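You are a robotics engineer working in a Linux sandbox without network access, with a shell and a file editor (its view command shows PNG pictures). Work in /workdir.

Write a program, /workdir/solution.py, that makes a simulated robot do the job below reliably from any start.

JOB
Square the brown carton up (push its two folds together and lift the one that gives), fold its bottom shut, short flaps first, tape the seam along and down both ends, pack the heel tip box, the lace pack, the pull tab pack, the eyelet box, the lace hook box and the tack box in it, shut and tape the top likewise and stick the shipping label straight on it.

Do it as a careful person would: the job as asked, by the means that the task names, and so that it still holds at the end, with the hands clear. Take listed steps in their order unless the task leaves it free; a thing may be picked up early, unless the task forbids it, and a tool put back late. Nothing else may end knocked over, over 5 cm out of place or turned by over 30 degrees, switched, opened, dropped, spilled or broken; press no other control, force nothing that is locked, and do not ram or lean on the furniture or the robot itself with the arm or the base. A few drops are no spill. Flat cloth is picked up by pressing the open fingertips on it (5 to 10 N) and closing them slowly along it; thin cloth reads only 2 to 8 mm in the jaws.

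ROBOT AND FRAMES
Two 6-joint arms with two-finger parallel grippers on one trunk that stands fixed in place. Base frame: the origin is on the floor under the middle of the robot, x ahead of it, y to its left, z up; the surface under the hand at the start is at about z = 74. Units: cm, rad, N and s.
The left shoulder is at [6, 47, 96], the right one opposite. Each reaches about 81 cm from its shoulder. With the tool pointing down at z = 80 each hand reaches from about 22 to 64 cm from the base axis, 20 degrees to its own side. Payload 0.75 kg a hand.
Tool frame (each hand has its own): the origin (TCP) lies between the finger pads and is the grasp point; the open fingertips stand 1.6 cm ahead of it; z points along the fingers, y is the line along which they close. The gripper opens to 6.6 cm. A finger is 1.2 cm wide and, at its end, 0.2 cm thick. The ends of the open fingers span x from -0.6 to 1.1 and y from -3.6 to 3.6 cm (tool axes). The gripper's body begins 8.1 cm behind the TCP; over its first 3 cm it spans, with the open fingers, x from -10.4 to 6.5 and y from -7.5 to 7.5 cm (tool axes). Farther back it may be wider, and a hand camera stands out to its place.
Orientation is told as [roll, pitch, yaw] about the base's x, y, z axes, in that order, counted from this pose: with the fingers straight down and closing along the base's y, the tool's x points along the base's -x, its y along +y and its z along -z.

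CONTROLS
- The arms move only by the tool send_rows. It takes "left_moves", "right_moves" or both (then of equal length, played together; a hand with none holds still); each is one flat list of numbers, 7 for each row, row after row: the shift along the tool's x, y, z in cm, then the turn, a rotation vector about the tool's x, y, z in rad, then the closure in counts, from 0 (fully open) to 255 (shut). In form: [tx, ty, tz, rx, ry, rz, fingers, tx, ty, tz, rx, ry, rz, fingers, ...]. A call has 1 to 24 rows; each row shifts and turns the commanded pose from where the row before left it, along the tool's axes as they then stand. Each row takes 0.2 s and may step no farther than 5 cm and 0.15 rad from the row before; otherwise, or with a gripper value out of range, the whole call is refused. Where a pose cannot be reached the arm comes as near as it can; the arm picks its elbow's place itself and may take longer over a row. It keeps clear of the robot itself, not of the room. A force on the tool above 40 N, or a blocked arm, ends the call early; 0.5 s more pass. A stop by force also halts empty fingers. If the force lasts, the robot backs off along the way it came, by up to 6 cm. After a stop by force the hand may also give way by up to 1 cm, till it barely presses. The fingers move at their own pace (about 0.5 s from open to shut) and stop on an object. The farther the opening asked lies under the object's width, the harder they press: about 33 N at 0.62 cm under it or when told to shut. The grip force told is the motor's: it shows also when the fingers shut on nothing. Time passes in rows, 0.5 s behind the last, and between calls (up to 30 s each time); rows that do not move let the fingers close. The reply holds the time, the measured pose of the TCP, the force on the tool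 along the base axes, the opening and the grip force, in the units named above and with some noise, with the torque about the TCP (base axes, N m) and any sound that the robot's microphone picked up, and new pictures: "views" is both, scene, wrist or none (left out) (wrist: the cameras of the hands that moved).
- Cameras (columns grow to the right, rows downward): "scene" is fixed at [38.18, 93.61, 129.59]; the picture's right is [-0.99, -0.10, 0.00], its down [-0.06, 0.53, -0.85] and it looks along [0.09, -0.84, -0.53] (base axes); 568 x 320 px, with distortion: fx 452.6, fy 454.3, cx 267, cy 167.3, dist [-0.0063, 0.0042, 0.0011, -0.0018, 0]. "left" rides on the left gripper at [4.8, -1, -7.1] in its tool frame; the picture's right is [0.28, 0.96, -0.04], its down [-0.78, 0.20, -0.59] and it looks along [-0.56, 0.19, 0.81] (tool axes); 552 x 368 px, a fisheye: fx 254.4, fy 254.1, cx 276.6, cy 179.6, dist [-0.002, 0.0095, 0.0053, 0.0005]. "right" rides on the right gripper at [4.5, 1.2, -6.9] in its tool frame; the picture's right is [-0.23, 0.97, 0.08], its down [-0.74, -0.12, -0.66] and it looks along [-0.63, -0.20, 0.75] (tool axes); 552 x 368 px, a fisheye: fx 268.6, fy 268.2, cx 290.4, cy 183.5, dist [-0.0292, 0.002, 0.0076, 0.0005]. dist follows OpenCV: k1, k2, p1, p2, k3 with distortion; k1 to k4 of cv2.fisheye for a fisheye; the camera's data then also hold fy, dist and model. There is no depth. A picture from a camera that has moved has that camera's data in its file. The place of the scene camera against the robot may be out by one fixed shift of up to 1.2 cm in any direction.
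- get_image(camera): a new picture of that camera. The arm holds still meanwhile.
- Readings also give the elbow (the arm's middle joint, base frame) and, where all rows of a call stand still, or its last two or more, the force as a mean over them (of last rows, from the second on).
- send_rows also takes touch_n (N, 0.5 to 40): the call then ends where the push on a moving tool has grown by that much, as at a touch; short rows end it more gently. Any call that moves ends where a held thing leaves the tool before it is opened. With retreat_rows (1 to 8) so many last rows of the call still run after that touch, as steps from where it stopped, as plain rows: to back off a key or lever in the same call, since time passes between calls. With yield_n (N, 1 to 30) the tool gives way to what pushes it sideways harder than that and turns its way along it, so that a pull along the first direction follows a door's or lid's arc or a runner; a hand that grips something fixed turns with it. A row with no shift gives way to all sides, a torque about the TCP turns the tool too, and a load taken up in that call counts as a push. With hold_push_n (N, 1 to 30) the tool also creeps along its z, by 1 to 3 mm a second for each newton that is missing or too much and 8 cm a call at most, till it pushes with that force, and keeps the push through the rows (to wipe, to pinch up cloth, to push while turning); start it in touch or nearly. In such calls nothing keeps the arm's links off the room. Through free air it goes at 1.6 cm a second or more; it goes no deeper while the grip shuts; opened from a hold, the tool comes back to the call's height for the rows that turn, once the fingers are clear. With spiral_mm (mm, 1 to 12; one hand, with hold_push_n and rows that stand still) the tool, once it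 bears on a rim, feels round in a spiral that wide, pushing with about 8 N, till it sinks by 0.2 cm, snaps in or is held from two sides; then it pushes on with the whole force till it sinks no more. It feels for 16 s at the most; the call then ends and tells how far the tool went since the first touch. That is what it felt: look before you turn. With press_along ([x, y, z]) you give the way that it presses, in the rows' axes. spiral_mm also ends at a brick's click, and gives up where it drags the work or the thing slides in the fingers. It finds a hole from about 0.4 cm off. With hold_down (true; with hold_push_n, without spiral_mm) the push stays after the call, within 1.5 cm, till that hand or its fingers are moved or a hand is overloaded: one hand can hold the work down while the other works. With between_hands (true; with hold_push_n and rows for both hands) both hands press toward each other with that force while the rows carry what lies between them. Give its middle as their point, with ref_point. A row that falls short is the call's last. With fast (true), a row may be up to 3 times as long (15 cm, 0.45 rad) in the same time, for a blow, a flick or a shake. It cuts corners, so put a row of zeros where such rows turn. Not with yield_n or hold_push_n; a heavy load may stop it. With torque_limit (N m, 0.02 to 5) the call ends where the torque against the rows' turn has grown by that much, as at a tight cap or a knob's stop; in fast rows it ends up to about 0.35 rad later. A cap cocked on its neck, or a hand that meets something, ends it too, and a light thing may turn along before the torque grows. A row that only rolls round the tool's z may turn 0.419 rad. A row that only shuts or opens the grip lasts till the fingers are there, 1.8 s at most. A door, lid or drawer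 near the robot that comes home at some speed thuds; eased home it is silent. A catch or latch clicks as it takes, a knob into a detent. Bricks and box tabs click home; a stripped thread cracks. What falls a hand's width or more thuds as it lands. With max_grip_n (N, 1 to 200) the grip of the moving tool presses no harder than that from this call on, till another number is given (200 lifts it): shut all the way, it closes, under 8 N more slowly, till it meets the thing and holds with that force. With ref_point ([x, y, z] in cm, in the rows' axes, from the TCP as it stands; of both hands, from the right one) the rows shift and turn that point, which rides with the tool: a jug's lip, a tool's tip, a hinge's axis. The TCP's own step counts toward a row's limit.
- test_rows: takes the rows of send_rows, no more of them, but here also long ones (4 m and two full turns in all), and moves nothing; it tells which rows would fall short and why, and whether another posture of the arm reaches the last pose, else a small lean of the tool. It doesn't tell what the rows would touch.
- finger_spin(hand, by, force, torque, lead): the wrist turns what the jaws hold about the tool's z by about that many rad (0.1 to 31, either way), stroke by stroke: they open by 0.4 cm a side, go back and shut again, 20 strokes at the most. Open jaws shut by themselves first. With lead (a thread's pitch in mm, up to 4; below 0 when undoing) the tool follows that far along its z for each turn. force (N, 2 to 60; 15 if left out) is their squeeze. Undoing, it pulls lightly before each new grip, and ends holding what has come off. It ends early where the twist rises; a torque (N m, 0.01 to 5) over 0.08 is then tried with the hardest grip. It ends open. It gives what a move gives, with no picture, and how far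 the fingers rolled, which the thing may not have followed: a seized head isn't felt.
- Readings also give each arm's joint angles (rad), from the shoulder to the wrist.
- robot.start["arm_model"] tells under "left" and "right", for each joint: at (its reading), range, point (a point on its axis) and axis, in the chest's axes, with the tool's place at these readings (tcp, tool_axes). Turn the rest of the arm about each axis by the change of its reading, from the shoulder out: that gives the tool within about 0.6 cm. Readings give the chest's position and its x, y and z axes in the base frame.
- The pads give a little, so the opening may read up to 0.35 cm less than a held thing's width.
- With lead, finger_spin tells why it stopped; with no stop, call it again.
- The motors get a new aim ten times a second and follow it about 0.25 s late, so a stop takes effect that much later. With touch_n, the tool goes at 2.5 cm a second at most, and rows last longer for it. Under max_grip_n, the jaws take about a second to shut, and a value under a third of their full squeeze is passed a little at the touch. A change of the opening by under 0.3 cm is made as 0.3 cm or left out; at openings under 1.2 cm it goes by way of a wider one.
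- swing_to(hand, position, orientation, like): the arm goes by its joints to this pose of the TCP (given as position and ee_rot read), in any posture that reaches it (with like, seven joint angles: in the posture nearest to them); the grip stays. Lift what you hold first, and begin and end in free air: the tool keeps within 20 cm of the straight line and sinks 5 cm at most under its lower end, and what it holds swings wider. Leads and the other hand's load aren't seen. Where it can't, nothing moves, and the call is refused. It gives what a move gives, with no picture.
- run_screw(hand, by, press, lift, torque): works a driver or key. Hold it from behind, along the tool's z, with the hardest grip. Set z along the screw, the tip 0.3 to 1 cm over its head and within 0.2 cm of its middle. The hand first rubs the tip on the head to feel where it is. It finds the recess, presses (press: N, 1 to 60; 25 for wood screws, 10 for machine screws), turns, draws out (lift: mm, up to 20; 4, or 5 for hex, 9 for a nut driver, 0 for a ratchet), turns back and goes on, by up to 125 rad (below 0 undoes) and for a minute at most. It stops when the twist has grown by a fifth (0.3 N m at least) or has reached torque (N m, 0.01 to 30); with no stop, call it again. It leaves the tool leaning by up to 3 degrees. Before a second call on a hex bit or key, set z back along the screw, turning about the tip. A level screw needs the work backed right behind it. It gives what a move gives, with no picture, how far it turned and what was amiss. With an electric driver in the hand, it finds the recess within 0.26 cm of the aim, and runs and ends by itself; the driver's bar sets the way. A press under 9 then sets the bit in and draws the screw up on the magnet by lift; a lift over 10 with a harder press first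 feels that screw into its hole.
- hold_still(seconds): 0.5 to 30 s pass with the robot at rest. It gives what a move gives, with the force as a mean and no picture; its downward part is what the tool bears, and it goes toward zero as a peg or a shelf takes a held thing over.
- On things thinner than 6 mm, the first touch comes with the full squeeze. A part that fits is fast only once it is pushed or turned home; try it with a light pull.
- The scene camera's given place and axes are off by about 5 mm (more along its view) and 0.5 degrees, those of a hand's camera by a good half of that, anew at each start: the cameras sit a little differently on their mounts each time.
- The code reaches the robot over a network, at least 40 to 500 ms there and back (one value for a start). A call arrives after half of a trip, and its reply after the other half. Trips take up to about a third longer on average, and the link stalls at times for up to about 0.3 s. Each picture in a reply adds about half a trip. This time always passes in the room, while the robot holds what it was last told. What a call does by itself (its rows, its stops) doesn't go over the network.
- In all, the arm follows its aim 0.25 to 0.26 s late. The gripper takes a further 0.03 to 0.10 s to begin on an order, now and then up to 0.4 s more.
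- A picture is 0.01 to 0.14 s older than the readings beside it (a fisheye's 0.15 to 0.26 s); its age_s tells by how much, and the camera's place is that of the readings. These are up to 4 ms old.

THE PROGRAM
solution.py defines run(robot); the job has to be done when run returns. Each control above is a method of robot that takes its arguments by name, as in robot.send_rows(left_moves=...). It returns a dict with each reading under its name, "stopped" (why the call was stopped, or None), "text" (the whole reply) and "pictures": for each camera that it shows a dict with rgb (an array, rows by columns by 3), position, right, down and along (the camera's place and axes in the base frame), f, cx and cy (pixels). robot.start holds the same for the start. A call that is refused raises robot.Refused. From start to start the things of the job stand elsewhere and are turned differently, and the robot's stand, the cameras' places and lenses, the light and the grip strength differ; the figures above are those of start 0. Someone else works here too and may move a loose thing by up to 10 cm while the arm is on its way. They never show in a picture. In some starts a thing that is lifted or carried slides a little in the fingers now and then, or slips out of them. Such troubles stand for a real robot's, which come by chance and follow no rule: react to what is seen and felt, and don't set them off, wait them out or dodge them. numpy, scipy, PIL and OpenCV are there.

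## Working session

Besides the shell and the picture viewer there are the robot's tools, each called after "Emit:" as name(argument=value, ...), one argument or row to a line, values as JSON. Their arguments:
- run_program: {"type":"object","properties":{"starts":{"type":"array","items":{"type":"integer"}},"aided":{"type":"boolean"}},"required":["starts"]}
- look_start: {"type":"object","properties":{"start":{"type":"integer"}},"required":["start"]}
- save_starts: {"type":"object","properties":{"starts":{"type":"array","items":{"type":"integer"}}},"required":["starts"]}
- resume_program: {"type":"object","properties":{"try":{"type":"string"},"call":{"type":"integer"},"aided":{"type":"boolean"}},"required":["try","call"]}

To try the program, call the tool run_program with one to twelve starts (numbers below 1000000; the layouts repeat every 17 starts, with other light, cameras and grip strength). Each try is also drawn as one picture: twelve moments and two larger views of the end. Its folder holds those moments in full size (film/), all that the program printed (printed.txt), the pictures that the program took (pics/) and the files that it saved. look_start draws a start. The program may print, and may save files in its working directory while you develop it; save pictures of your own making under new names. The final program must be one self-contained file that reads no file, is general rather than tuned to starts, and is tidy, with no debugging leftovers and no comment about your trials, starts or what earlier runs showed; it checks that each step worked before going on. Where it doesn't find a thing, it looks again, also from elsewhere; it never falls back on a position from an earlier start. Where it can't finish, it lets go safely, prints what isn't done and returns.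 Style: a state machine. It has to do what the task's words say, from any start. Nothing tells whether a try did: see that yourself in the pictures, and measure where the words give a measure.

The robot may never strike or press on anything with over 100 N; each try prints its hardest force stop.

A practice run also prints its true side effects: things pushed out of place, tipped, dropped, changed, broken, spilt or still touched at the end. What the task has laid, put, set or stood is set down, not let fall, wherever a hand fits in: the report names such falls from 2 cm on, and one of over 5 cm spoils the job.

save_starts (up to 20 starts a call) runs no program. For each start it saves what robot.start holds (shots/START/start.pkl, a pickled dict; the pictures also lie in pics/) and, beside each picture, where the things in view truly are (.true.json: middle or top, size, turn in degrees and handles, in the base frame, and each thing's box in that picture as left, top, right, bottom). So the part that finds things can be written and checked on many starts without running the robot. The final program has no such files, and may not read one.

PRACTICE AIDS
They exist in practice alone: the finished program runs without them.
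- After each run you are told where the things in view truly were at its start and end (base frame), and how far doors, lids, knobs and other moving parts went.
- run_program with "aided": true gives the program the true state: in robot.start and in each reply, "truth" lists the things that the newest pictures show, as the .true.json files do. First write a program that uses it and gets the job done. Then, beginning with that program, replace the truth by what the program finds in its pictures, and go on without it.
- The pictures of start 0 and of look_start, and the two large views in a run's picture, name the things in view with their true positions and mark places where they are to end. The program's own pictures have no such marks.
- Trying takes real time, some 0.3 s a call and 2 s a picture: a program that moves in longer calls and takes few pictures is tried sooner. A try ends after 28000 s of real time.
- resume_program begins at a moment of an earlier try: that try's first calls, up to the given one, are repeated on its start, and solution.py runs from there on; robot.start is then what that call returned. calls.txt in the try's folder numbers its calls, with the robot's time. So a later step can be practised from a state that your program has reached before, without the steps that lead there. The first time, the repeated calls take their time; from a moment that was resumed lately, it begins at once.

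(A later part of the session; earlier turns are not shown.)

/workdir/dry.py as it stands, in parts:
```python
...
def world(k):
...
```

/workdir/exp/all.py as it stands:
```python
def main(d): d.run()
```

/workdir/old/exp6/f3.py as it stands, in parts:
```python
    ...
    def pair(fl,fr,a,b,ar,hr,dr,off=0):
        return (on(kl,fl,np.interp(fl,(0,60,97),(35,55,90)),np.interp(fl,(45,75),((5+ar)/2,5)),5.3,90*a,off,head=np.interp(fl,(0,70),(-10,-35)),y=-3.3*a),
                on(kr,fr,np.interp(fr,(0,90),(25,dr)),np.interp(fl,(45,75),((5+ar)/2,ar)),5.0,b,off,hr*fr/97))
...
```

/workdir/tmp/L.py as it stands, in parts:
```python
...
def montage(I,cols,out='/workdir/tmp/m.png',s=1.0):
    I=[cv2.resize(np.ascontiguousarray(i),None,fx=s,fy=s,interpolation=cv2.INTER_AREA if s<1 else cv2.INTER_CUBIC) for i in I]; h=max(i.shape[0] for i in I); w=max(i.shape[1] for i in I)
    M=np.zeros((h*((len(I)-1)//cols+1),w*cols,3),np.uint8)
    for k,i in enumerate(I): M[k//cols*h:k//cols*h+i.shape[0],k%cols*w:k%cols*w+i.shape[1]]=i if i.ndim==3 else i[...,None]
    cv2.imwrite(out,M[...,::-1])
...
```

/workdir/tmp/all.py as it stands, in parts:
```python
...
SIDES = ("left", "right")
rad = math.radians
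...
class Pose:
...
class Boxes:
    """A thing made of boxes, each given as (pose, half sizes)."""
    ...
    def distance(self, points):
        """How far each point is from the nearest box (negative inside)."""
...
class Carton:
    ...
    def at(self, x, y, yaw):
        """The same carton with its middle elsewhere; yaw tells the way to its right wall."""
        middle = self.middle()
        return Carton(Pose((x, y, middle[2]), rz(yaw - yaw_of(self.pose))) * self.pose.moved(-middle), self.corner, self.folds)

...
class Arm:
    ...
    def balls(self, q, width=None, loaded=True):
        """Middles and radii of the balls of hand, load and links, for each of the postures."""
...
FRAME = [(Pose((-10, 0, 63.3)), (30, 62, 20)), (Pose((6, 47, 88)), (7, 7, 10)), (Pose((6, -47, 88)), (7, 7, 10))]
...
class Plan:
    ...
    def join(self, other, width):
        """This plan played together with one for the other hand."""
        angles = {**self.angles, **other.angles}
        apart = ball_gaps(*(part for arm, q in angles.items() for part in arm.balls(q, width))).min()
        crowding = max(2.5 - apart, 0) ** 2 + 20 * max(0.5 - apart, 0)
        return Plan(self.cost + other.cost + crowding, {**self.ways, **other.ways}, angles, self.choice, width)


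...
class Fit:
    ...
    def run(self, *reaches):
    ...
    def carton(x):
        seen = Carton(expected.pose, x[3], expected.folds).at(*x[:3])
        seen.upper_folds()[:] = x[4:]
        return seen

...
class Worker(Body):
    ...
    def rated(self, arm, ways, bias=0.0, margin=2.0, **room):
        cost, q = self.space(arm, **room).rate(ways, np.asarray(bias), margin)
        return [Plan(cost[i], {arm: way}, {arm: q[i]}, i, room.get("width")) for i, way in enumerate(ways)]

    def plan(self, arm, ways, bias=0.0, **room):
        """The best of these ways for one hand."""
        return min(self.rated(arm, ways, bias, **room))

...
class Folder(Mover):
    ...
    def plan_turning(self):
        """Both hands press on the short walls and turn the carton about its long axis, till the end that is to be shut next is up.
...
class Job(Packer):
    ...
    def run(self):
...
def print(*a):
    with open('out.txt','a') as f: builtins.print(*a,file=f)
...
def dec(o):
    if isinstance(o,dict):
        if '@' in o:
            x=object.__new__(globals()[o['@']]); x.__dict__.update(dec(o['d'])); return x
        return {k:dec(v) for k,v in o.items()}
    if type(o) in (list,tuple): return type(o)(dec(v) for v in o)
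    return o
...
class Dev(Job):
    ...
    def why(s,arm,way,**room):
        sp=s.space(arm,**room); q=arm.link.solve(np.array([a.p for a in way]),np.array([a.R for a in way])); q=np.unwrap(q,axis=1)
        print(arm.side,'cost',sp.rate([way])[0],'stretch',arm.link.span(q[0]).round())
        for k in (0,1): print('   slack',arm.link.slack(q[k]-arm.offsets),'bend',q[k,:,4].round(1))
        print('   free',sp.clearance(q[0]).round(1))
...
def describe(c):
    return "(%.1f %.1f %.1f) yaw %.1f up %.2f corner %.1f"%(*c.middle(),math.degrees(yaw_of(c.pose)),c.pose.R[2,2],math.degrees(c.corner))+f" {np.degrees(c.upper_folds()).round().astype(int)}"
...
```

```bash
cd /workdir && tail -c +28900 src/h_job.py; cat exp/dev.py; nproc
```

```text
_gun_back()
        self.grasp = None
        for arm in self.arms.values():
            arm.carry()
            self.move({arm: [(None, gap(arm.width + 1.5)), None, None]}, max_grip_n=200)
            away = arm.goal.ahead(-3).moved(UP * 2)
            if arm.link.slack(arm.link.nearest(away, arm.goal_q)) > 0.03:
                self.move({arm: [away]}, pace=1.0)

    def undone(self):
        steps = [("squaring the carton up", self.carton and self.carton.corner > rad(55)), ("shutting and taping the bottom", BOTTOM in self.taped)]
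        steps += [("packing the " + name, name in self.packed) for name in ITEMS]
        steps += [("shutting and taping the top", TOP in self.taped), ("sticking the label on straight", False)]
        return ", ".join(step for step, done in steps if not done)

    def give_up(self):
        for step in (self.let_go, self.finish):
            try:
                step()
            except (Setback, self.robot.Refused) as trouble:
                self.report(step, trouble)
        print("Not done: " + self.undone())

    def run(self):
        state = self.survey
        while state:
            if self.setbacks == self.TRIES:
                return self.give_up()
            try:
                if self.setbacks:
                    self.let_go()
                    if self.carton:
                        self.see_carton()
                state, self.setbacks = self.enter(state), 0
            except (Setback, self.robot.Refused) as trouble:
                self.setbacks += 1
                self.report(state, trouble)

    def enter(self, state):
        return state()

    def report(self, state, trouble):
        print("%s: %s" % (state.__name__, trouble))


np.set_printoptions(suppress=True, precision=2, linewidth=200)
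import traceback, time, pickle, builtins, base64, zlib, sys, copy
def print(*a):
    with open('out.txt','a') as f: builtins.print(*a,file=f)
def enc(o):
    if isinstance(o,dict): return {k:enc(v) for k,v in o.items()}
    if type(o) in (list,tuple): return type(o)(enc(v) for v in o)
    if type(o).__name__ in globals() and hasattr(o,'__dict__'): return {'@':type(o).__name__,'d':enc(o.__dict__)}
    return o
def dec(o):
    if isinstance(o,dict):
        if '@' in o:
            x=object.__new__(globals()[o['@']]); x.__dict__.update(dec(o['d'])); return x
        return {k:dec(v) for k,v in o.items()}
    if type(o) in (list,tuple): return type(o)(dec(v) for v in o)
    return o
class Spy:
    def __init__(s,robot): s._r=robot; s.n=0; s.Refused=robot.Refused; s.start=dict(robot.start); s.hook=None; s.before=None
    def __getattr__(s,name):
        def call(**k):
            if s.before: s.before()
            s.n+=1
            r=getattr(s._r,name)(**k)
            if s.hook: s.hook(name,r)
            return r
        return call
def jac(link,q):
    P=link.frames(q)[2]; J=np.zeros((6,6))
    for i in range(6):
        d=np.zeros(6); d[i]=1e-4; Q=link.frames(q+d)[2]; J[:3,i]=(Q.p-P.p)/1e-4/100; J[3:,i]=turn_of(Q.R@P.R.T)/1e-4
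    return J
def real(a): return a.force+np.linalg.solve(jac(a.link,a.q).T,vec(.25,2.2,1.9,.05,.15,0)*a.drift)[:3]
class Stop(Exception): pass
class Dev(Job):
    until=None
    def __init__(s, robot):
        spy=Spy(robot); s.T={}; s._fresh={}; s._states={}; s._pics=[]; s._calls=[]; s.v={}; s.off=np.zeros(3); s.state=None; s._t=time.time()
        res=globals().get('RESUME')
        if res:
            st=dec(min((pickle.loads(zlib.decompress(base64.b64decode(r))) for r in res),key=lambda q:abs(q['reply']['t']-spy.start.get('t',0))+sum(norm(np.subtract(q['reply'][k],spy.start.get(k,0))) for k in ('left_position','right_position')))); spy.start={**st['reply'],**spy.start}
            spy.start.setdefault('arm_model',{k:{'point':[0,[6,y,0]]} for k,y in zip(SIDES,(47,-47))})
        Job.__init__(s,spy); spy.hook=s.hook
        if res:
            spy.n=st.pop('n'); st.pop('reply'); arms=st.pop('arms'); eyes=st.pop('eyes'); s.__dict__.update(st)
            for k in SIDES: s.arms[k].__dict__.update(arms[k].__dict__)
            for k,e in s.eyes.items(): e.mount,e.cast=eyes[k].mount,eyes[k].cast
            s.survey=getattr(s,s.state)
        else: s.hook('start',spy.start)
    def enter(s,state):
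        s.state=state.__name__; s.snap(); print('== %s #%d t%.0f real%.0f cpu%.0f'%(s.state,s.robot.n,s.reply.get('t',0),time.time()-s._t,time.process_time()))
        if s.until and s.until(): raise Stop()
        return state()
    def report(s,state,e):
        print('!! #%d'%s.robot.n,state.__name__,str(e)[:80],[(f.name,f.lineno) for f in traceback.extract_tb(e.__traceback__)][2:]); s.show('at')
    def begin(s,plan,*g,**k):
        print('   #%d begin %s cost %.1f choice %s'%(s.robot.n,traceback.extract_stack()[-2].name,plan.cost,getattr(plan.choice,'cost',str(plan.choice)[:20])),[a.side[0] for a in plan.ways]); return Job.begin(s,plan,*g,**k)
    def shift(s,plan,there):
        print('   shift to',there.site()*(1,1,57.3)); return Job.shift(s,plan,there)
    def see_carton(s,*o,**k):
        e=s.carton
        try: return Job.see_carton(s,*o,**k)
        finally:
            c=s.carton; t=s.true_carton()
            far=lambda a,b,k: np.abs(np.r_[(a.middle()-b.middle())/.6,wrap(yaw_of(a.pose)-yaw_of(b.pose),math.pi)/.03,(a.corner-b.corner)/.04,(a.upper_folds()-b.upper_folds())/.15]).max()>k
            if far(e,c,3): print('       meant',describe(e))
            print('       seen ',describe(c))
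            if t and far(t,c,1): print('       TRUE ',describe(t))
    def take_stock(s):
        if 'brown carton' in s.T and not s.off.any(): s.off=s.carton.boxes().p[0]-s.T['brown carton']['centre']; print('   off',s.off)
        return Job.take_stock(s)
    def see_grasp(s):
        Job.see_grasp(s); g=s._fresh.get('red tape gun')
        if g: G=(s.right.pose*s.grasp.inv()).inv(); print('       TRUE gun',G(g['centre']+s.off)-(-14.13,5.05,0),G(g['handles'][0]+s.off)-(-23.5,3.3,0))
    def snap(s):
        st={k:v for k,v in s.__dict__.items() if k[0]!='_' and k not in('robot','left','right','reply','views','survey','until','carried')}
        st.update(n=s.robot.n,reply={k:v for k,v in s.reply.items() if k not in('pictures','truth')})
        s._states[s.robot.n]=zlib.compress(pickle.dumps(enc(st)))
    def hook(s,name,r):
        if r.get('truth') and r.get('pictures'):
            for t in r['truth']: s.T[t['name']]=t; s._fresh[t['name']]=t
        for c,p in (r.get('pictures') or {}).items():
            p=dict(p); p['rgb']=cv2.imencode('.png',np.asarray(p['rgb'],np.uint8))[1].tobytes()
            s._pics.append(dict(n=s.robot.n,cam=c,data=p,truth=r.get('truth'),arms=enc(s.arms),eye=(s.eyes[c].mount,s.eyes[c].cast),carton=copy.deepcopy(enc(s.carton)),table=s.table,things=enc(s.things),taped=set(s.taped),off=s.off,grasp=enc(s.grasp),halves=dict(s.halves),tag=[f.name for f in traceback.extract_stack()[-11:-2]]))
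        if name!='get_image':
            if name!='start': s._fresh={}
            s._calls.append((s.robot.n,name,r.get('stopped'),r.get('t'),[f.name for f in traceback.extract_stack()[-8:-4]],{k:(a.link.frames(joints_read(r,k)+a.offsets)[2](0,0,TIP),a.goal(0,0,TIP),r[k+'_contact_force'],r[k+'_width']) for k,a in s.arms.items() if k+'_contact_force' in r}))
            for l in r.get('text','').split('\n'):
                if l and not l.startswith(('t:','left_','right_','chest','truth','pictures','taken')) and 'joints allow' not in l and 'stops so far' not in l: print('   TXT',s.robot.n,l.split(' (the readings')[0].split('; the commanded')[0][:140])
    def show(s,tag,sides=SIDES):
        for k in sides:
            a=s.arms[k]; m=a.pose; g=a.goal
            print(f"   #{s.robot.n} {tag} {k[0]} tip{m(0,0,TIP).round(1)} e{m.p-g.p} F{a.force.round()} w{a.width}")
    def pic(s,*cams):
        for c in cams: s.robot.get_image(camera=c)
    def true_carton(s):
        return true_carton(s._fresh,s.T,s.off,s.carton)
    def note(s,tag,cams=('scene',),sides=SIDES):
        s.show(tag,sides); s.pic(*cams); c=s.true_carton()
        if c: print('    TRUE',describe(c))
    def why(s,arm,way,**room):
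        sp=s.space(arm,**room); q=arm.link.solve(np.array([a.p for a in way]),np.array([a.R for a in way])); q=np.unwrap(q,axis=1)
        print(arm.side,'cost',sp.rate([way])[0],'stretch',arm.link.span(q[0]).round())
        for k in (0,1): print('   slack',arm.link.slack(q[k]-arm.offsets),'bend',q[k,:,4].round(1))
        print('   free',sp.clearance(q[0]).round(1))
    def save(s):
        s.snap()
        pickle.dump(s._pics,open('pics.pkl','wb')); pickle.dump(s._calls,open('calls.pkl','wb')); pickle.dump(s._states,open('states.pkl','wb'))
WALLS=('front','right','back','left')
PARTS=['brown carton']+['brown carton %s wall'%w for w in WALLS[1:]]+['brown carton %s %s flap'%(w,e) for e in('bottom','top') for w in WALLS]
def describe(c):
    return "(%.1f %.1f %.1f) yaw %.1f up %.2f corner %.1f"%(*c.middle(),math.degrees(yaw_of(c.pose)),c.pose.R[2,2],math.degrees(c.corner))+f" {np.degrees(c.upper_folds()).round().astype(int)}"
def true_carton(F,T,shift,prior=None):
    corner=prior.corner if prior else rad(2)
    for k in (1,2,3):
        if PARTS[k] in F: corner=rad(F[PARTS[k]]['now'] if k!=2 else 180-F[PARTS[k]]['now'])
    c=Carton(Pose(),corner,[rad(T[n]['now']) if n in T else 0 for n in PARTS[4:]]); B=c.boxes(); a=[];b=[]
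    for k,n in enumerate(PARTS):
        if n in F:
            a.append(B.p[k]); b.append(F[n]['centre']+shift)
            if k>=4: a.append(flap_frame(wall_frames(c.pose,corner)[k%4],k%4,BOTTOM if k<8 else TOP,0).p); b.append(F[n]['pivot']+shift)
    if len(a)<3: return None
    a=np.array(a); b=np.array(b)
    if np.linalg.svd(a-a.mean(0))[1][1]<2: return None
    R=Rotation.align_vectors(b-b.mean(0),a-a.mean(0))[0].as_matrix(); c.pose=Pose(b.mean(0)-R@a.mean(0),R)
    return c
def run(robot):
    d=Dev(robot)
    try: main(d)
    except Stop: pass
    except Exception:
        e=sys.exc_info(); print('FAIL',repr(e[1])[:200],[(f.name,f.lineno) for f in traceback.extract_tb(e[2])][1:])
    print('END #%d t%.0f real%.0f'%(d.robot.n,d.reply.get('t',0),time.time()-d._t)); d.save()
def gunchk(s,tag,cams=('scene',)):
    s.pic(*cams); c=s.true_carton(); lid=s.carton.lid(); L=lid.inv(); R=s.right
    G=L*R.pose*s.grasp.inv(); Gg=L*R.goal*s.grasp.inv(); g=s._fresh.get('red tape gun')
    t='#%d %s roller goal%s e%s F%s w%.2f'%(s.robot.n,tag,Gg.p.round(1),(G.p-Gg.p).round(1),(L.R@R.force).round(),R.width)
    if g: t+=' gun%s%s'%((L(g['centre']+s.off)-G(-14.13,5.05,0)).round(1),(L(g['handles'][0]+s.off)-G(-23.5,3.3,0)).round(1))
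    if c: t+=' box%s r%s %s'%(L(c.middle()+c.pose.R[:,2]*c.upper_end()*5.25).round(1),np.degrees(L.R@turn_of(c.pose.R@s.carton.pose.R.T)).round(1),np.degrees(c.folds).round().astype(int))
    print(re.sub(' +',' ',t+' L e%s'%(L.R@(s.left.pose.p-s.left.goal.p)).round(1)))
2
```

```bash
cd /workdir && grep -n -A60 "== turn" runs/083_start6/out.txt | grep -v TXT | head -90; cat tmp/plan.py; cat tmp/L.py; cat dry.py
```

```text
93:== turn #215 t516 real924 cpu76
94-   site 131 6.060622521860831
95-   shift to [ 35.6   13.83 -84.09]
96-   #215 begin shift cost 1.2 choice 4 ['l', 'r']
97-   confirm carton 0.7317073170731707 72
98-   carton share 0.87
99-       seen  (36.3 14.0 87.4) yaw -79.7 up -1.00 corner 88.4 [90 90 90 90]
100-   #226 begin turn_over cost 18.2 choice [<<run_path>.Carton  ['l', 'r']
101-!! #226 turn the hands have no room to work [('turn', 2084), ('turn_over', 1594), ('begin', 2222), ('begin', 1112)]
102-   #226 at l tip[ 29.9  31.6 106.1] e[-0.02 -0.18  0.07] F[11.  0.  6.] w6.61
103-   #226 at r tip[ 24.9   2.6 108.6] e[ 0.29  0.03 -0.04] F[-1.  1. -8.] w6.58
104-   carton share 0.87
105-       seen  (36.3 13.9 87.4) yaw -79.7 up -1.00 corner 88.3 [89 90 89 90]
106:== turn #234 t558 real973 cpu86
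107-   site 124 5.739791010721028
108-   shift to [ 35.6   13.83 -84.09]
109-   #234 begin shift cost 0.9 choice 4 ['l', 'r']
110-   confirm carton 0.7746478873239436 61
111-   carton share 0.86
112-       seen  (36.2 14.0 87.4) yaw -81.8 up -1.00 corner 88.1 [89 90 89 90]
113-   #246 begin turn_over cost 16.8 choice [<<run_path>.Carton  ['l', 'r']
114-!! #246 turn the hands have no room to work [('turn', 2084), ('turn_over', 1594), ('begin', 2222), ('begin', 1112)]
115-   #246 at l tip[ 27.5  24.3 110.2] e[ 0.03 -0.21 -0.  ] F[ 9. -6.  8.] w6.61
116-   #246 at r tip[ 25.1   2.7 108.6] e[ 0.43  0.14 -0.11] F[ 0.  1. -8.] w6.58
117-   carton share 0.86
118-       seen  (36.2 13.9 87.4) yaw -81.8 up -1.00 corner 88.1 [89 90 89 90]
119:== turn #254 t598 real1013 cpu95
120-   site 111 5.213155469961274
121-   shift to [ 35.6   13.83 -84.09]
122-   #254 begin shift cost 0.5 choice 4 ['l', 'r']
123-   confirm carton 0.7540983606557377 51
124-   carton share 0.86
125-       seen  (36.2 14.0 87.4) yaw -81.9 up -1.00 corner 88.2 [89 90 89 90]
126-   #264 begin turn_over cost 17.3 choice [<<run_path>.Carton  ['l', 'r']
127-!! #264 turn the hands have no room to work [('turn', 2084), ('turn_over', 1594), ('begin', 2222), ('begin', 1112)]
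128-   #264 at l tip[ 27.5  24.3 110.3] e[ 0.03 -0.15  0.03] F[ 9. -4.  9.] w6.61
129-   #264 at r tip[ 25.    2.6 108.5] e[ 0.42  0.1  -0.17] F[ 1.  1. -8.] w6.58
130-   carton share 0.84
131-       seen  (36.2 14.0 87.4) yaw -81.8 up -1.00 corner 88.1 [89 90 89 90]
132:== turn #272 t630 real1050 cpu103
133-   site 109 5.135343226800076
134-   shift to [ 35.6   13.83 -84.09]
135-   #272 begin shift cost 0.5 choice 4 ['l', 'r']
136-   confirm carton 0.746031746031746 53
137-   carton share 0.87
138-       seen  (36.1 14.0 87.4) yaw -82.2 up -1.00 corner 88.1 [89 90 89 90]
139-   #282 begin turn_over cost 15.8 choice [<<run_path>.Carton  ['l', 'r']
140-!! #282 turn the hands have no room to work [('turn', 2084), ('turn_over', 1594), ('begin', 2222), ('begin', 1112)]
141-   #282 at l tip[ 27.6  24.4 110.2] e[ 0.08 -0.11 -0.02] F[ 8. -6.  8.] w6.61
142-   #282 at r tip[ 25.    2.7 108.4] e[ 0.4   0.15 -0.25] F[-1.  2. -9.] w6.58
143-   carton share 0.88
144-       seen  (36.1 13.9 87.4) yaw -82.2 up -1.00 corner 88.1 [89 90 89 90]
145:== turn #290 t661 real1088 cpu112
146-   site 108 5.069161196762385
147-   shift to [ 35.6   13.83 -84.09]
148-   #290 begin shift cost 0.5 choice 4 ['l', 'r']
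149-   confirm carton 0.7258064516129032 52
150-   carton share 0.85
151-       seen  (36.1 14.0 87.4) yaw -82.0 up -1.00 corner 88.1 [89 90 89 90]
152-   #300 begin turn_over cost 15.8 choice [<<run_path>.Carton  ['l', 'r']
153-!! #300 turn the hands have no room to work [('turn', 2084), ('turn_over', 1594), ('begin', 2222), ('begin', 1112)]
154-   #300 at l tip[ 27.6  24.4 110.2] e[ 0.1  -0.15 -0.07] F[10. -5.  7.] w6.61
155-   #300 at r tip[ 25.    2.8 108.4] e[ 0.34  0.3  -0.32] F[ 1.  2. -9.] w6.58
156-Not done: packing the heel tip box, packing the lace pack, packing the pull tab pack, packing the eyelet box, packing the lace hook box, packing the tack box, shutting and taping the top, sticking the label on straight
157-END #306 t698 real1129
import sys; sys.path.insert(0,'/workdir')
import dry; from dry import *
def draw(D,cartons=(),s=4):
    im=np.full((100*s,150*s,3),255,np.uint8); px=lambda p:np.int32(np.c_[(80-p[:,1])*s,(100-p[:,0])*s])
    cv2.polylines(im,[px(D.outline.reshape(-1,2))],True,(0,150,0),1)
    for n,g in list(D.things.items())+[('f',FRAME)]:
        for c in Boxes(g).corners(): cv2.polylines(im,[cv2.convexHull(px(c))],True,(0,0,0),1)
    for c,col in zip((D.carton,)+tuple(cartons),((200,120,0),(255,0,0),(0,0,255),(255,0,255))):
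        for b in c.boxes().corners(): cv2.polylines(im,[cv2.convexHull(px(b))],True,col,1)
    return im
if __name__=='__main__':
    D=world(1); c=D.carton.at(36.28,6.78,rad(-87.4)); was=D.carton; D.carton=c; o=D.opened(13); p=D.plan_opening(); print(p.cost,D.cost_at(o,[D.plan_turning]),D.cost_at(D.opened(8),[D.plan_turning]),describe(o)); D.carton=was
    montage([draw(D,[c,o]),draw(world(14))],2)
import sys,glob,os,pickle
_src=''.join(open(f).read() for f in sorted(glob.glob('/workdir/src/[a-h]_*.py'))+['/workdir/exp/dev.py'])
open('/workdir/tmp/all.py','w').write(_src)
exec(compile(_src,'/workdir/tmp/all.py','exec'))
del print
def survey_dir(k): return '/workdir/runs/07%d_start%d'%(k>11,k)
def load_pics(d):
    P=pickle.load(open(d+'/pics.pkl','rb')); T={}
    for p in P:
        for t in p['truth'] or (): T.setdefault(t['name'],t)
    return P,T
def montage(I,cols,out='/workdir/tmp/m.png',s=1.0):
    I=[cv2.resize(np.ascontiguousarray(i),None,fx=s,fy=s,interpolation=cv2.INTER_AREA if s<1 else cv2.INTER_CUBIC) for i in I]; h=max(i.shape[0] for i in I); w=max(i.shape[1] for i in I)
    M=np.zeros((h*((len(I)-1)//cols+1),w*cols,3),np.uint8)
    for k,i in enumerate(I): M[k//cols*h:k//cols*h+i.shape[0],k%cols*w:k%cols*w+i.shape[1]]=i if i.ndim==3 else i[...,None]
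    cv2.imwrite(out,M[...,::-1])
def load_views(d):
    P,T=load_pics(d); arms={k:a for k,a in dec(P[0]['arms']).items()}
    for a in arms.values(): a.offsets=np.zeros(6)
    eyes={k:Eye(arms.get(k)) for k in ('left','right','scene')}; V=[]
    for p in P:
        A=dec(p['arms'])
        for k,a in arms.items(): a.reading,a.width,a.load=A[k].reading,A[k].width,A[k].load
        v=View(p['data'],eyes[p['cam']],arms.values()); v.name=p['cam']; v.A=A.get(p['cam']); v.P=p; V.append(v)
    return V,T,eyes,arms
def calibrated(k):
    V,T,eyes,arms=load_views(survey_dir(k)); x,cast=pickle.load(open('/workdir/tmp/cal.pkl','rb'))[k]
    for i,n in enumerate(('left','right','scene')): eyes[n].mount=x[4+6*i:10+6*i]; eyes[n].cast=cast[n]
    for i,n in enumerate(SIDES): arms[n].offsets=x[22+6*i:28+6*i]
    for v in V:
        v.place(); A=dec(v.P['arms'])
        for n,a in arms.items(): a.reading,a.width=A[n].reading,A[n].width
        v.cover=v.robot_depth(arms.values())
    return V,T,eyes,arms,x
def draw(v,B,col=(255,0,0),im=None):
    im=v.rgb.copy() if im is None else im; i,l,uv,n,b=B.contour(v,.5); ok=v.shows(B.place(i,l))
    for p in uv[ok]: im[int(p[1]+.5),int(p[0]+.5)]=col
    return im
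def view_of(p):
    A=dec(p['arms']); e=Eye(A.get(p['cam'])); e.mount,e.cast=p['eye']; d=dict(p['data'])
    if isinstance(d['rgb'],bytes): d['rgb']=cv2.imdecode(np.frombuffer(d['rgb'],np.uint8),-1)
    v=View(d,e,A.values()); v.P=p; v.A=A; return v
def groups(run,*tags):
    P=pickle.load(open('/workdir/runs/%s/pics.pkl'%run,'rb')); T={}; G=[]; last=-9
    for p in P:
        for t in p['truth'] or (): T[t['name']]=t
        if any(t in p['tag'] for t in tags):
            if p['n']!=last+1: G.append([])
            last=p['n']; p['T']=dict(T); G[-1].append(p)
    return G
def truth_of(g):
    return true_carton({t['name']:t for p in g for t in p['truth'] or ()},g[-1]['T'],g[-1]['off'],dec(g[-1]['carton']))
"""dry.py layouts... : whole job without simulator, vision replaced by the belief"""
import sys,os
sys.path.insert(0,'/workdir/tmp'); os.makedirs('/workdir/tmp/dry',exist_ok=True); os.chdir('/workdir/tmp/dry')
import L; from L import *
LAY=pickle.load(open('/workdir/tmp/layouts.pkl','rb')); FOUND=pickle.load(open('/workdir/tmp/found.pkl','rb'))
def world(k):
    class Fake:
        class Refused(Exception): pass
        start=pickle.load(open('/workdir/shots/%s/start.pkl'%max(k,1),'rb'))
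        def __getattr__(s,name):
            def call(**kw):
                r=dict(D.reply); r.update(stopped=None,text='',pictures={},truth=None); r['t']+=0.8+kw.get('seconds',0)+max(len(kw.get(a+'_moves',())) for a in SIDES)/35
                for side,a in D.arms.items():
                    r[side+'_joint angles']=list(np.insert(a.goal_q-a.offsets,2,0)); r[side+'_width']=round(max(6.6*(1-a.grip/255),{'tape':2*(side=='right'),'pack':4.5*(side=='left')}.get(D.state,0)),2)
                    r[side+'_contact_force']=-20*a.goal.R[:,2]
                    if D.state=='square_up' and 'open_up' in str(traceback.extract_stack()[-9:]) and 'travel' not in str(traceback.extract_stack()): r[side+'_joint angles'][0]-=0.026
                return r
            return call
    class Dry(Dev):
        TRIES=int(os.environ.get("TR",1))
        def nothing(s,*a,**k): return []
        def confirm(s,*a): return 0
        press=show=snap=see_carton=confirm_carton=see_grasp=pictures=check=nothing
        def tape_seen(s,*a): return [1,1,1]
        def roll_on_wall(s,st,*a): s.roll(*st); s.heard+=" rip " if st[0][0]<0 else " snap "; return 2
        def turn_item(s,name):
            Dev.turn_item(s,name); (item,half),=s.things[name]; x,y,_=-np.sign(item.inv()(s.left.link.shoulder)); s.things[name]=[(item*Pose((-2*x,0,0),rz(.75*x*y))*Pose((2*x,0,0)),half)]
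        def see_label(s): return s.label_laid
        def search(s,name,*a): return {'tape gun':s.gun,'shipping label':s.label}.get(name) or s.things[name][0][0].ahead(-s.halves[name][2]),s.halves.get(name)
        def see_inside(s,name):
            if norm(s.things[name][0][0].p[:2]-s.carton.middle()[:2])>14: return False
            s.packed[name]=s.slot(name); s.things.pop(name); return True
    D=Dry(Fake()); T=LAY[k]; c=T['brown carton']; D.table=c['foot_top_z'][0]; D.carton=Carton(lying(*c['centre'][:2],rad(c['yaw']),D.table),FLAT)
    P=lambda n,d=0:Pose(T[n]['centre'],rz(rad(T[n]['yaw']+d)))
    D.outline=FOUND[k]['hull']; lf=dec(FOUND[k]['leaf']); D.things['leaflet']=[(lf*p*Pose((3,0,0)),np.add(h,(3,0,0))) for p,h in LEAFLET]
    D.things['board']=[(P('spares board'),np.array(T['spares board']['size'])/2)]; D.note_gun(P('red tape gun')*Pose((14.13,-5.05,0))); D.note_label(P('shipping label',90))
    D.halves={n:vec(*ITEMS[n][0])*T['lace pack']['size'][0]/8.59/2 for n in ITEMS}
    for n in ITEMS: D.note_item(n,P(n).ahead(-D.halves[n][2]))
    D.survey=D.square_up; return D
if __name__=='__main__':
    L.locate=lambda *a:(0,0,0)
    for k in map(int,sys.argv[1:]):
        print('#### layout',k); world(k).run()
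```

```bash
cd /workdir && cat > tmp/st.py <<'EOF'
"""load a Dev from a run's state"""
import sys; sys.path.insert(0,'/workdir'); sys.path.insert(0,'/workdir/tmp')
import dry; from dry import *
from plan import draw as top
def state(run,n):
    k=int(run.split('start')[1].split('_')[0])%17
    D=world(k); st=dec(pickle.loads(zlib.decompress(pickle.load(open('/workdir/runs/%s/states.pkl'%run,'rb'))[n])))
    st.pop('n'); rep=st.pop('reply'); arms=st.pop('arms'); eyes=st.pop('eyes'); D.__dict__.update(st)
    for s in SIDES: D.arms[s].__dict__.update(arms[s].__dict__)
    D.reply={**D.reply,**rep}; D.survey=getattr(D,D.state)
    return D
EOF
cat > tmp/s1.py <<'EOF'
from st import *
D=state('083_start6',234)
print(describe(D.carton)); 
import types
for site in [(35.6,13.83,-84.09),(36.2,13.83,-84.09),(35.6,13.83,-82),(36.2,14,-82)]:
    c=D.carton.at(site[0],site[1],rad(site[2])); was=D.carton; D.carton=c
    orig=D.plan_both
    def pb(ways,**k):
        p=orig(ways,**k); print('   both',round(p.cost,1),p.choice,[round(min(D.rated(arm,[[pair[i] for pair in way] for way in ways],**k)).cost,1) for i,arm in enumerate(D.arms.values())]); 
        if p.ways and p.cost<30:
            for arm,w in p.ways.items(): D.why(arm,w,without=['carton'],width=6.6)
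        return p
    D.plan_both=pb
    print(site,D.plan_turning().cost); D.carton=was; D.plan_both=orig
montage([top(D),top(state('083_start10',min(n for n in pickle.load(open('/workdir/runs/083_start10/states.pkl','rb')) if n>200)))],2)
EOF
python3 tmp/s1.py; cat tmp/dry/out.txt | tail -5; cat tmp/a.txt | tail
```

```text
(36.3 13.9 87.4) yaw -79.7 up -1.00 corner 88.3 [89 90 89 90]
   both 4.7 9 [np.float64(1.2), np.float64(3.6)]
left cost [1.72] stretch [29. 29. 29. 28. 27. 26. 25. 26. 27. 29. 30. 30. 30. 30. 30.]
   slack [0.61 0.61 0.61 0.7  0.67 0.63 0.62 0.57 0.6  0.62 0.62 0.54 0.48 0.48 0.53] bend [1.5 1.5 1.5 1.5 1.4 1.4 1.4 1.5 1.6 1.5 1.5 1.4 1.4 1.4 1.4]
   slack [ 0.35  0.37  0.38  0.38  0.3  -0.11 -0.62 -1.17 -1.49 -1.8  -2.14 -2.6  -2.65 -2.66 -2.61] bend [-1.5 -1.5 -1.5 -1.5 -1.4 -1.4 -1.4 -1.5 -1.6 -1.5 -1.5 -1.4 -1.4 -1.4 -1.4]
   free [1.6 1.2 1.  2.6 3.2 3.6 3.  1.4 2.3 2.9 3.3 3.  0.9 0.8 2.3]
right cost [3.73] stretch [43. 44. 45. 44. 43. 43. 42. 42. 43. 45. 46. 46. 46. 45. 44.]
   slack [0.43 0.4  0.39 0.45 0.54 0.56 0.52 0.4  0.41 0.39 0.38 0.35 0.29 0.3  0.38] bend [1.3 1.2 1.2 1.2 1.1 1.1 1.1 1.2 1.2 1.3 1.2 1.2 1.2 1.2 1.2]
   slack [ 0.43  0.4   0.39  0.45  0.54  0.24 -0.25 -0.75 -1.08 -1.38 -1.7  -2.13 -2.17 -2.18 -2.18] bend [-1.3 -1.2 -1.2 -1.2 -1.1 -1.1 -1.1 -1.2 -1.2 -1.3 -1.2 -1.2 -1.2 -1.2 -1.2]
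   free [0.2 1.1 1.  1.5 2.3 2.5 2.1 0.9 1.1 1.  0.9 0.6 0.1 0.3 1.1]
   both 4.9 9 [np.float64(1.2), np.float64(3.7)]
left cost [1.74] stretch [29. 29. 29. 28. 28. 28. 26. 26. 25. 26. 27. 30. 30. 30. 30.]
   slack [ 0.61  0.61  0.61  0.7   0.69  0.64  0.64  0.57  0.49  0.03 -0.37 -0.72 -0.66 -0.66 -0.71] bend [1.5 1.5 1.5 1.5 1.5 1.5 1.5 1.5 1.4 1.4 1.4 1.4 1.4 1.4 1.4]
   slack [0.35 0.37 0.38 0.38 0.34 0.29 0.29 0.34 0.44 0.46 0.45 0.42 0.42 0.41 0.39] bend [-1.5 -1.5 -1.5 -1.5 -1.5 -1.5 -1.5 -1.5 -1.4 -1.4 -1.4 -1.4 -1.4 -1.4 -1.4]
   free [1.6 1.2 1.  2.6 4.2 4.1 3.6 3.  4.  3.7 3.8 3.  0.9 0.8 2.3]
right cost [3.88] stretch [43. 44. 45. 44. 45. 44. 43. 42. 42. 43. 44. 46. 46. 45. 44.]
   slack [ 0.43  0.4   0.39  0.45  0.48  0.47  0.45  0.41  0.11 -0.37 -0.8  -1.19 -1.15 -1.13 -1.13] bend [1.3 1.2 1.2 1.2 1.2 1.2 1.2 1.2 1.1 1.1 1.1 1.2 1.2 1.2 1.2]
   slack [0.43 0.4  0.39 0.45 0.48 0.47 0.45 0.41 0.5  0.51 0.45 0.35 0.29 0.3  0.38] bend [-1.3 -1.2 -1.2 -1.2 -1.2 -1.2 -1.2 -1.2 -1.1 -1.1 -1.1 -1.2 -1.2 -1.2 -1.2]
   free [0.2 1.1 1.  1.5 1.8 1.7 1.5 1.  1.9 2.  1.5 0.6 0.1 0.3 1.1]
(35.6, 13.83, -84.09) 4.737647046818273
   both 10.4 9 [np.float64(2.0), np.float64(6.9)]
left cost [2.5] stretch [29. 29. 29. 29. 27. 26. 26. 26. 28. 29. 30. 30. 31. 31. 30.]
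   slack [0.61 0.61 0.61 0.7  0.69 0.66 0.64 0.57 0.6  0.61 0.61 0.56 0.48 0.48 0.55] bend [1.5 1.5 1.5 1.5 1.4 1.4 1.4 1.5 1.6 1.5 1.5 1.4 1.4 1.4 1.4]
   slack [ 0.35  0.37  0.38  0.38  0.31 -0.1  -0.6  -1.15 -1.47 -1.79 -2.13 -2.58 -2.63 -2.64 -2.59] bend [-1.5 -1.5 -1.5 -1.5 -1.4 -1.4 -1.4 -1.5 -1.6 -1.5 -1.5 -1.4 -1.4 -1.4 -1.4]
   free [1.  0.7 0.5 2.3 3.2 3.7 3.  1.5 2.3 2.9 3.2 2.9 1.2 0.9 2.3]
right cost [8.18] stretch [43. 45. 45. 45. 44. 43. 42. 43. 44. 45. 46. 46. 47. 46. 44.]
   slack [0.42 0.39 0.38 0.44 0.53 0.55 0.51 0.39 0.4  0.38 0.37 0.34 0.28 0.29 0.37] bend [1.3 1.2 1.2 1.2 1.1 1.1 1.1 1.2 1.2 1.3 1.2 1.2 1.2 1.2 1.2]
   slack [ 0.42  0.39  0.38  0.44  0.53  0.25 -0.23 -0.74 -1.06 -1.36 -1.68 -2.11 -2.15 -2.17 -2.17] bend [-1.3 -1.2 -1.2 -1.2 -1.1 -1.1 -1.1 -1.2 -1.2 -1.3 -1.2 -1.2 -1.2 -1.2 -1.2]
   free [-0.2  1.1  0.9  1.4  2.2  2.4  2.   0.7  1.   0.9  0.8  0.6  0.1  0.3  1. ]
   both 10.6 9 [np.float64(2.0), np.float64(7.0)]
left cost [2.52] stretch [29. 29. 29. 29. 29. 29. 27. 26. 25. 26. 28. 30. 31. 31. 30.]
   slack [ 0.61  0.61  0.61  0.7   0.69  0.64  0.65  0.57  0.48  0.01 -0.39 -0.74 -0.68 -0.68 -0.73] bend [1.5 1.5 1.5 1.5 1.5 1.5 1.5 1.5 1.4 1.4 1.4 1.4 1.4 1.4 1.4]
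   slack [0.35 0.37 0.38 0.38 0.34 0.29 0.3  0.34 0.44 0.47 0.45 0.42 0.42 0.41 0.39] bend [-1.5 -1.5 -1.5 -1.5 -1.5 -1.5 -1.5 -1.5 -1.4 -1.4 -1.4 -1.4 -1.4 -1.4 -1.4]
   free [1.  0.7 0.5 2.3 4.2 4.  3.6 2.6 3.9 3.7 3.7 2.9 1.2 0.9 2.3]
right cost [8.34] stretch [43. 45. 45. 45. 45. 45. 43. 43. 42. 43. 44. 46. 47. 46. 44.]
   slack [ 0.42  0.39  0.38  0.44  0.47  0.46  0.44  0.4   0.09 -0.39 -0.82 -1.2  -1.17 -1.15 -1.15] bend [1.3 1.2 1.2 1.2 1.2 1.2 1.2 1.2 1.1 1.1 1.1 1.2 1.2 1.2 1.2]
   slack [0.42 0.39 0.38 0.44 0.47 0.46 0.44 0.4  0.49 0.5  0.44 0.34 0.28 0.29 0.37] bend [-1.3 -1.2 -1.2 -1.2 -1.2 -1.2 -1.2 -1.2 -1.1 -1.1 -1.1 -1.2 -1.2 -1.2 -1.2]
   free [-0.2  1.1  0.9  1.4  1.7  1.6  1.4  1.   1.9  1.9  1.5  0.6  0.1  0.3  1. ]
(36.2, 13.83, -84.09) 10.449489909533098
   both 16.8 9 [np.float64(1.7), np.float64(8.7)]
left cost [2.21] stretch [27. 27. 28. 27. 25. 24. 24. 25. 26. 28. 29. 28. 29. 29. 28.]
   slack [0.62 0.62 0.62 0.68 0.63 0.59 0.57 0.57 0.61 0.62 0.63 0.51 0.45 0.45 0.49] bend [1.5 1.5 1.5 1.5 1.4 1.4 1.4 1.5 1.6 1.5 1.5 1.4 1.4 1.4 1.4]
   slack [ 0.36  0.38  0.38  0.39  0.27 -0.14 -0.65 -1.21 -1.53 -1.84 -2.18 -2.63 -2.69 -2.7  -2.65] bend [-1.5 -1.5 -1.5 -1.5 -1.4 -1.4 -1.4 -1.5 -1.6 -1.5 -1.5 -1.4 -1.4 -1.4 -1.4]
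   free [1.9 1.8 1.8 3.2 3.4 3.6 3.  1.3 2.3 2.9 3.3 2.9 0.6 0.6 2.3]
right cost [14.42] stretch [44. 45. 46. 46. 44. 44. 43. 43. 44. 46. 47. 47. 47. 47. 45.]
   slack [0.41 0.38 0.37 0.43 0.51 0.54 0.5  0.39 0.39 0.37 0.35 0.33 0.27 0.28 0.36] bend [1.3 1.2 1.2 1.2 1.1 1.1 1.1 1.2 1.3 1.3 1.2 1.2 1.2 1.2 1.3]
   slack [ 0.41  0.38  0.37  0.43  0.51  0.28 -0.2  -0.71 -1.04 -1.34 -1.66 -2.09 -2.12 -2.14 -2.14] bend [-1.3 -1.2 -1.2 -1.2 -1.1 -1.1 -1.1 -1.2 -1.3 -1.3 -1.2 -1.2 -1.2 -1.2 -1.3]
   free [-0.4  1.   0.8  1.3  2.1  2.3  1.9  0.7  0.9  0.8  0.7  0.5 -0.   0.2  0.9]
   both 17.0 9 [np.float64(1.7), np.float64(8.8)]
left cost [2.22] stretch [27. 27. 28. 27. 27. 27. 25. 25. 24. 25. 26. 28. 29. 29. 28.]
   slack [ 0.62  0.62  0.62  0.68  0.69  0.65  0.62  0.57  0.53  0.06 -0.34 -0.68 -0.62 -0.62 -0.67] bend [1.5 1.5 1.5 1.5 1.5 1.5 1.5 1.5 1.4 1.4 1.4 1.4 1.4 1.4 1.4]
   slack [0.36 0.38 0.38 0.39 0.35 0.3  0.3  0.33 0.43 0.47 0.46 0.42 0.42 0.42 0.4 ] bend [-1.5 -1.5 -1.5 -1.5 -1.5 -1.5 -1.5 -1.5 -1.4 -1.4 -1.4 -1.4 -1.4 -1.4 -1.4]
   free [1.9 1.8 1.8 3.2 3.9 3.9 3.7 3.  4.  3.7 3.8 2.9 0.6 0.6 2.3]
right cost [14.57] stretch [44. 45. 46. 46. 46. 45. 44. 43. 43. 44. 45. 47. 47. 47. 45.]
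   slack [ 0.41  0.38  0.37  0.43  0.46  0.45  0.43  0.39  0.06 -0.41 -0.84 -1.23 -1.19 -1.18 -1.18] bend [1.3 1.2 1.2 1.2 1.2 1.3 1.2 1.2 1.1 1.1 1.1 1.2 1.2 1.2 1.3]
   slack [0.41 0.38 0.37 0.43 0.46 0.45 0.43 0.39 0.48 0.49 0.43 0.33 0.27 0.28 0.36] bend [-1.3 -1.2 -1.2 -1.2 -1.2 -1.3 -1.2 -1.2 -1.1 -1.1 -1.1 -1.2 -1.2 -1.2 -1.3]
   free [-0.4  1.   0.8  1.3  1.6  1.5  1.4  0.9  1.8  1.8  1.4  0.5 -0.   0.2  0.9]
(35.6, 13.83, -82) 16.798257905738673
   both 17.4 9 [np.float64(1.5), np.float64(10.3)]
left cost [2.03] stretch [28. 28. 28. 27. 26. 25. 25. 25. 26. 28. 29. 29. 30. 30. 29.]
   slack [0.62 0.62 0.62 0.7  0.65 0.61 0.59 0.57 0.6  0.62 0.63 0.53 0.47 0.46 0.51] bend [1.5 1.5 1.5 1.5 1.4 1.4 1.4 1.5 1.6 1.5 1.5 1.4 1.4 1.4 1.4]
   slack [ 0.36  0.38  0.38  0.39  0.28 -0.13 -0.63 -1.19 -1.51 -1.82 -2.16 -2.62 -2.67 -2.68 -2.63] bend [-1.5 -1.5 -1.5 -1.5 -1.4 -1.4 -1.4 -1.5 -1.6 -1.5 -1.5 -1.4 -1.4 -1.4 -1.4]
   free [1.8 1.5 1.3 2.8 3.3 3.6 3.  1.3 2.3 2.9 3.3 3.  0.8 0.7 2.3]
right cost [15.15] stretch [45. 46. 46. 46. 45. 44. 44. 44. 45. 46. 48. 47. 48. 47. 45.]
   slack [0.4  0.37 0.36 0.41 0.5  0.53 0.49 0.38 0.38 0.36 0.34 0.32 0.26 0.27 0.35] bend [1.3 1.2 1.2 1.2 1.1 1.1 1.1 1.2 1.2 1.3 1.2 1.2 1.2 1.2 1.3]
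   slack [ 0.4   0.37  0.36  0.41  0.5   0.3  -0.19 -0.69 -1.02 -1.32 -1.64 -2.07 -2.1  -2.12 -2.12] bend [-1.3 -1.2 -1.2 -1.2 -1.1 -1.1 -1.1 -1.2 -1.2 -1.3 -1.2 -1.2 -1.2 -1.2 -1.3]
   free [-0.4  0.9  0.7  1.2  2.   2.2  1.8  0.6  0.8  0.7  0.6  0.4 -0.1  0.1  0.9]
   both 17.6 9 [np.float64(1.5), np.float64(10.4)]
left cost [2.05] stretch [28. 28. 28. 27. 28. 27. 26. 25. 24. 25. 27. 29. 30. 30. 29.]
   slack [ 0.62  0.62  0.62  0.7   0.7   0.65  0.64  0.57  0.51  0.04 -0.36 -0.7  -0.64 -0.64 -0.69] bend [1.5 1.5 1.5 1.5 1.5 1.5 1.5 1.5 1.4 1.4 1.4 1.4 1.4 1.4 1.4]
   slack [0.36 0.38 0.38 0.39 0.35 0.3  0.3  0.34 0.44 0.47 0.46 0.42 0.42 0.42 0.4 ] bend [-1.5 -1.5 -1.5 -1.5 -1.5 -1.5 -1.5 -1.5 -1.4 -1.4 -1.4 -1.4 -1.4 -1.4 -1.4]
   free [1.8 1.5 1.3 2.8 4.3 4.1 3.6 3.  4.  3.7 3.8 3.  0.8 0.7 2.3]
right cost [15.3] stretch [45. 46. 46. 46. 47. 46. 45. 44. 43. 44. 46. 47. 48. 47. 45.]
   slack [ 0.4   0.37  0.36  0.41  0.44  0.44  0.42  0.38  0.05 -0.43 -0.86 -1.25 -1.21 -1.2  -1.19] bend [1.3 1.2 1.2 1.2 1.2 1.3 1.2 1.2 1.1 1.1 1.1 1.2 1.2 1.2 1.3]
   slack [0.4  0.37 0.36 0.41 0.44 0.44 0.42 0.38 0.47 0.48 0.42 0.32 0.26 0.27 0.35] bend [-1.3 -1.2 -1.2 -1.2 -1.2 -1.3 -1.2 -1.2 -1.1 -1.1 -1.1 -1.2 -1.2 -1.2 -1.3]
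   free [-0.4  0.9  0.7  1.2  1.5  1.4  1.3  0.8  1.7  1.7  1.3  0.4 -0.1  0.1  0.9]
(36.2, 14, -82) 17.38857048038735
165 [ 0.76  0.02  1.93 -2.81 -0.43 -0.09]
165 [ 1.29 -0.01  2.23  1.61 -0.33  0.14]
165 [ 1.49  0.89  0.94  2.15 -1.27  0.04]
165 [0.51 0.07 2.11 1.19 0.48 2.6 ]
165 [ 1.37  0.42  1.27 -0.63  1.05  2.76]
```

View /workdir/tmp/m.png

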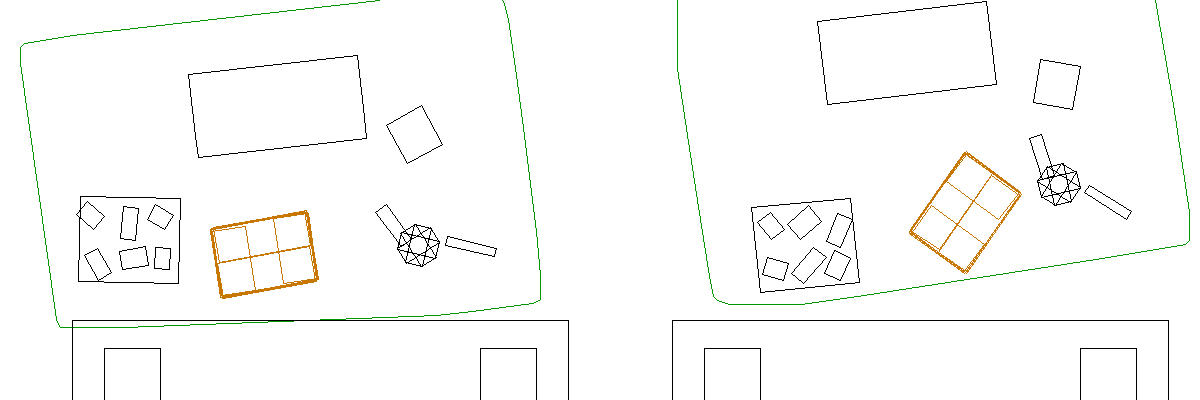

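```bash
cd /workdir && cat >> tmp/st.py <<'EOF'
def limits(D,plan,width=6.6,skip=()):
    for arm,q in plan.angles.items():
        c,r=arm.balls(q,width); out=[]
        G=dict(D.things,frame=FRAME,table=[(Pose((60,0,D.table-10)),(60,90,10))])
        for i in range(len(q)):
            d,n,b=min((float((Boxes(g).distance(c[i])-r).min()),n,int((Boxes(g).distance(c[i])-r).argmin())) for n,g in G.items() if n not in skip)
            out.append('%s:%d %.1f'%(n[:5],b-len(r),d))
        print(arm.side,' | '.join(out))
EOF
cat > tmp/s1.py <<'EOF'
from st import *
D=state('083_start6',234)
for site in [(35.6,13.83,-84.09),(36.2,14,-82)]:
    D.carton=D.carton.at(site[0],site[1],rad(site[2])); p=D.plan_turning(); print(p.cost); limits(D,p)
EOF
python3 tmp/s1.py; grep -h "begin turn_over" runs/083_*/out.txt | awk '{print $5}' | tr '\n' ' '; cat tmp/i4.py; head -30 tmp/a.txt
```

```text
4.737647046818273
left heel :-14 1.6 | tack :-14 1.2 | tack :-14 1.0 | tack :-14 2.6 | tack :-14 3.2 | heel :-14 3.6 | tack :-14 3.0 | tack :-14 1.4 | tack :-23 2.3 | tack :-17 2.9 | frame:-1 3.3 | frame:-1 3.0 | tack :-17 0.9 | tack :-29 0.8 | tack :-33 2.3
right gun:-14 0.2 | frame:-1 1.1 | frame:-1 1.0 | frame:-1 1.5 | frame:-1 2.3 | frame:-1 2.5 | frame:-1 2.1 | gun:-14 0.9 | frame:-1 1.1 | frame:-1 1.0 | frame:-1 0.9 | frame:-1 0.6 | frame:-1 0.1 | frame:-1 0.3 | frame:-1 1.1
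17.38857048038735
left board:-14 1.8 | tack :-14 1.5 | tack :-14 1.3 | tack :-14 2.8 | tack :-14 3.3 | heel :-14 3.6 | heel :-14 3.0 | tack :-14 1.3 | tack :-23 2.3 | tack :-17 2.9 | frame:-1 3.3 | frame:-1 3.0 | tack :-17 0.8 | tack :-29 0.7 | tack :-33 2.3
right gun:-14 -0.4 | frame:-1 0.9 | frame:-1 0.7 | frame:-1 1.2 | frame:-1 2.0 | frame:-1 2.2 | frame:-1 1.8 | gun:-14 0.6 | frame:-1 0.8 | frame:-1 0.7 | frame:-1 0.6 | frame:-1 0.4 | frame:-1 -0.1 | frame:-1 0.1 | frame:-1 0.9
4.2 10.6 0.9 14.2 13.4 0.6 3.0 0.7 0.8 1.4 1.1 2.1 0.6 3.1 0.9 2.8 0.6 10.9 1.4 18.2 16.8 17.3 15.8 15.8 0.6 0.3 1.9 1.9 import sys; sys.path.insert(0,'/workdir/tmp')
from L import *
S=pickle.load(open('/workdir/tmp/items.pkl','rb')); kinds=sys.argv[1].split(','); R=[]; ims=[]
for run,kind,g in S:
  if kind not in kinds or run<'077': continue
  p=g[-1]; V=[view_of(q) for q in g]; c=dec(p['carton']); sc={}; TH=dec(p['things'])
  if kind=='inside': V[0].hide(c.boxes())
  for name in ITEMS:
    t=p['T'][name]; half=np.array(t['size'])/2; foot=t['centre']+p['off']-UP*half[2]; inside=norm(foot[:2]-c.middle()[:2])<13
    if kind=='stock':
        s0=np.median([a for n,(a,b) in sc.items() if n[-3:]==name[-3:]] or [1]); sure,pose,h=find_tumbled(V,name,vec(*ITEMS[name][0])/2*s0,TH['board'][0][0].p+UP*BOARD[2],15,0.05); sc[name]=h.max()*2/ITEMS[name][0][0],half[0]*2/ITEMS[name][0][0]
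    elif kind=='inside':
        if name not in TH or (not inside and name!=[n for n in ITEMS if n in TH][:2][-1]): continue
        sure,pose,h=find_tumbled(V,name,half,vec(*c.middle()[:2],p['table']+2*CARD),9)
        if not inside and norm(pose.p[:2]-c.middle()[:2])>13: sure=0
    else:
        if name not in TH or name!=[n for n in ITEMS if n in TH][0]: continue
        sure,pose,h=find_tumbled(V,name,half,TH[name][0][0].ahead(-TH[name][0][1][2]).p,11)
    e=norm(pose.p[:2]-foot[:2]); ey=math.degrees(wrap(rad(t['yaw'])-yaw_of(pose),math.pi)); pos=kind!='inside' or inside
    R.append((kind+str(pos),sure,e,abs(ey)))
    if pos and (sure<0.5 or e>0.9 or abs(ey)>6 or h.argmin()!=2) or (not pos and sure>0.3): print(run,kind,name,inside,p['n'],round(sure,2),round(e,1),round(ey),h.argmin()==2); ims.append(draw(V[0],Boxes([(pose.ahead(h[2]),h)]))[20:290,90:450])
  if sc: R.append(('scale',*[np.median([a-b for n,(a,b) in sc.items() if n.endswith(k) and n not in WORDS]) for k in ('box','pack')],0))
for k in sorted({r[0] for r in R}):
    a=np.array([r[1:] for r in R if r[0]==k]); print(k,len(a),'min',a.min(0),'med',np.median(a,0),'max',a.max(0))
if ims: montage(ims[:8],4,'/workdir/tmp/m%s.png'%kinds[0],s=0.9)
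```

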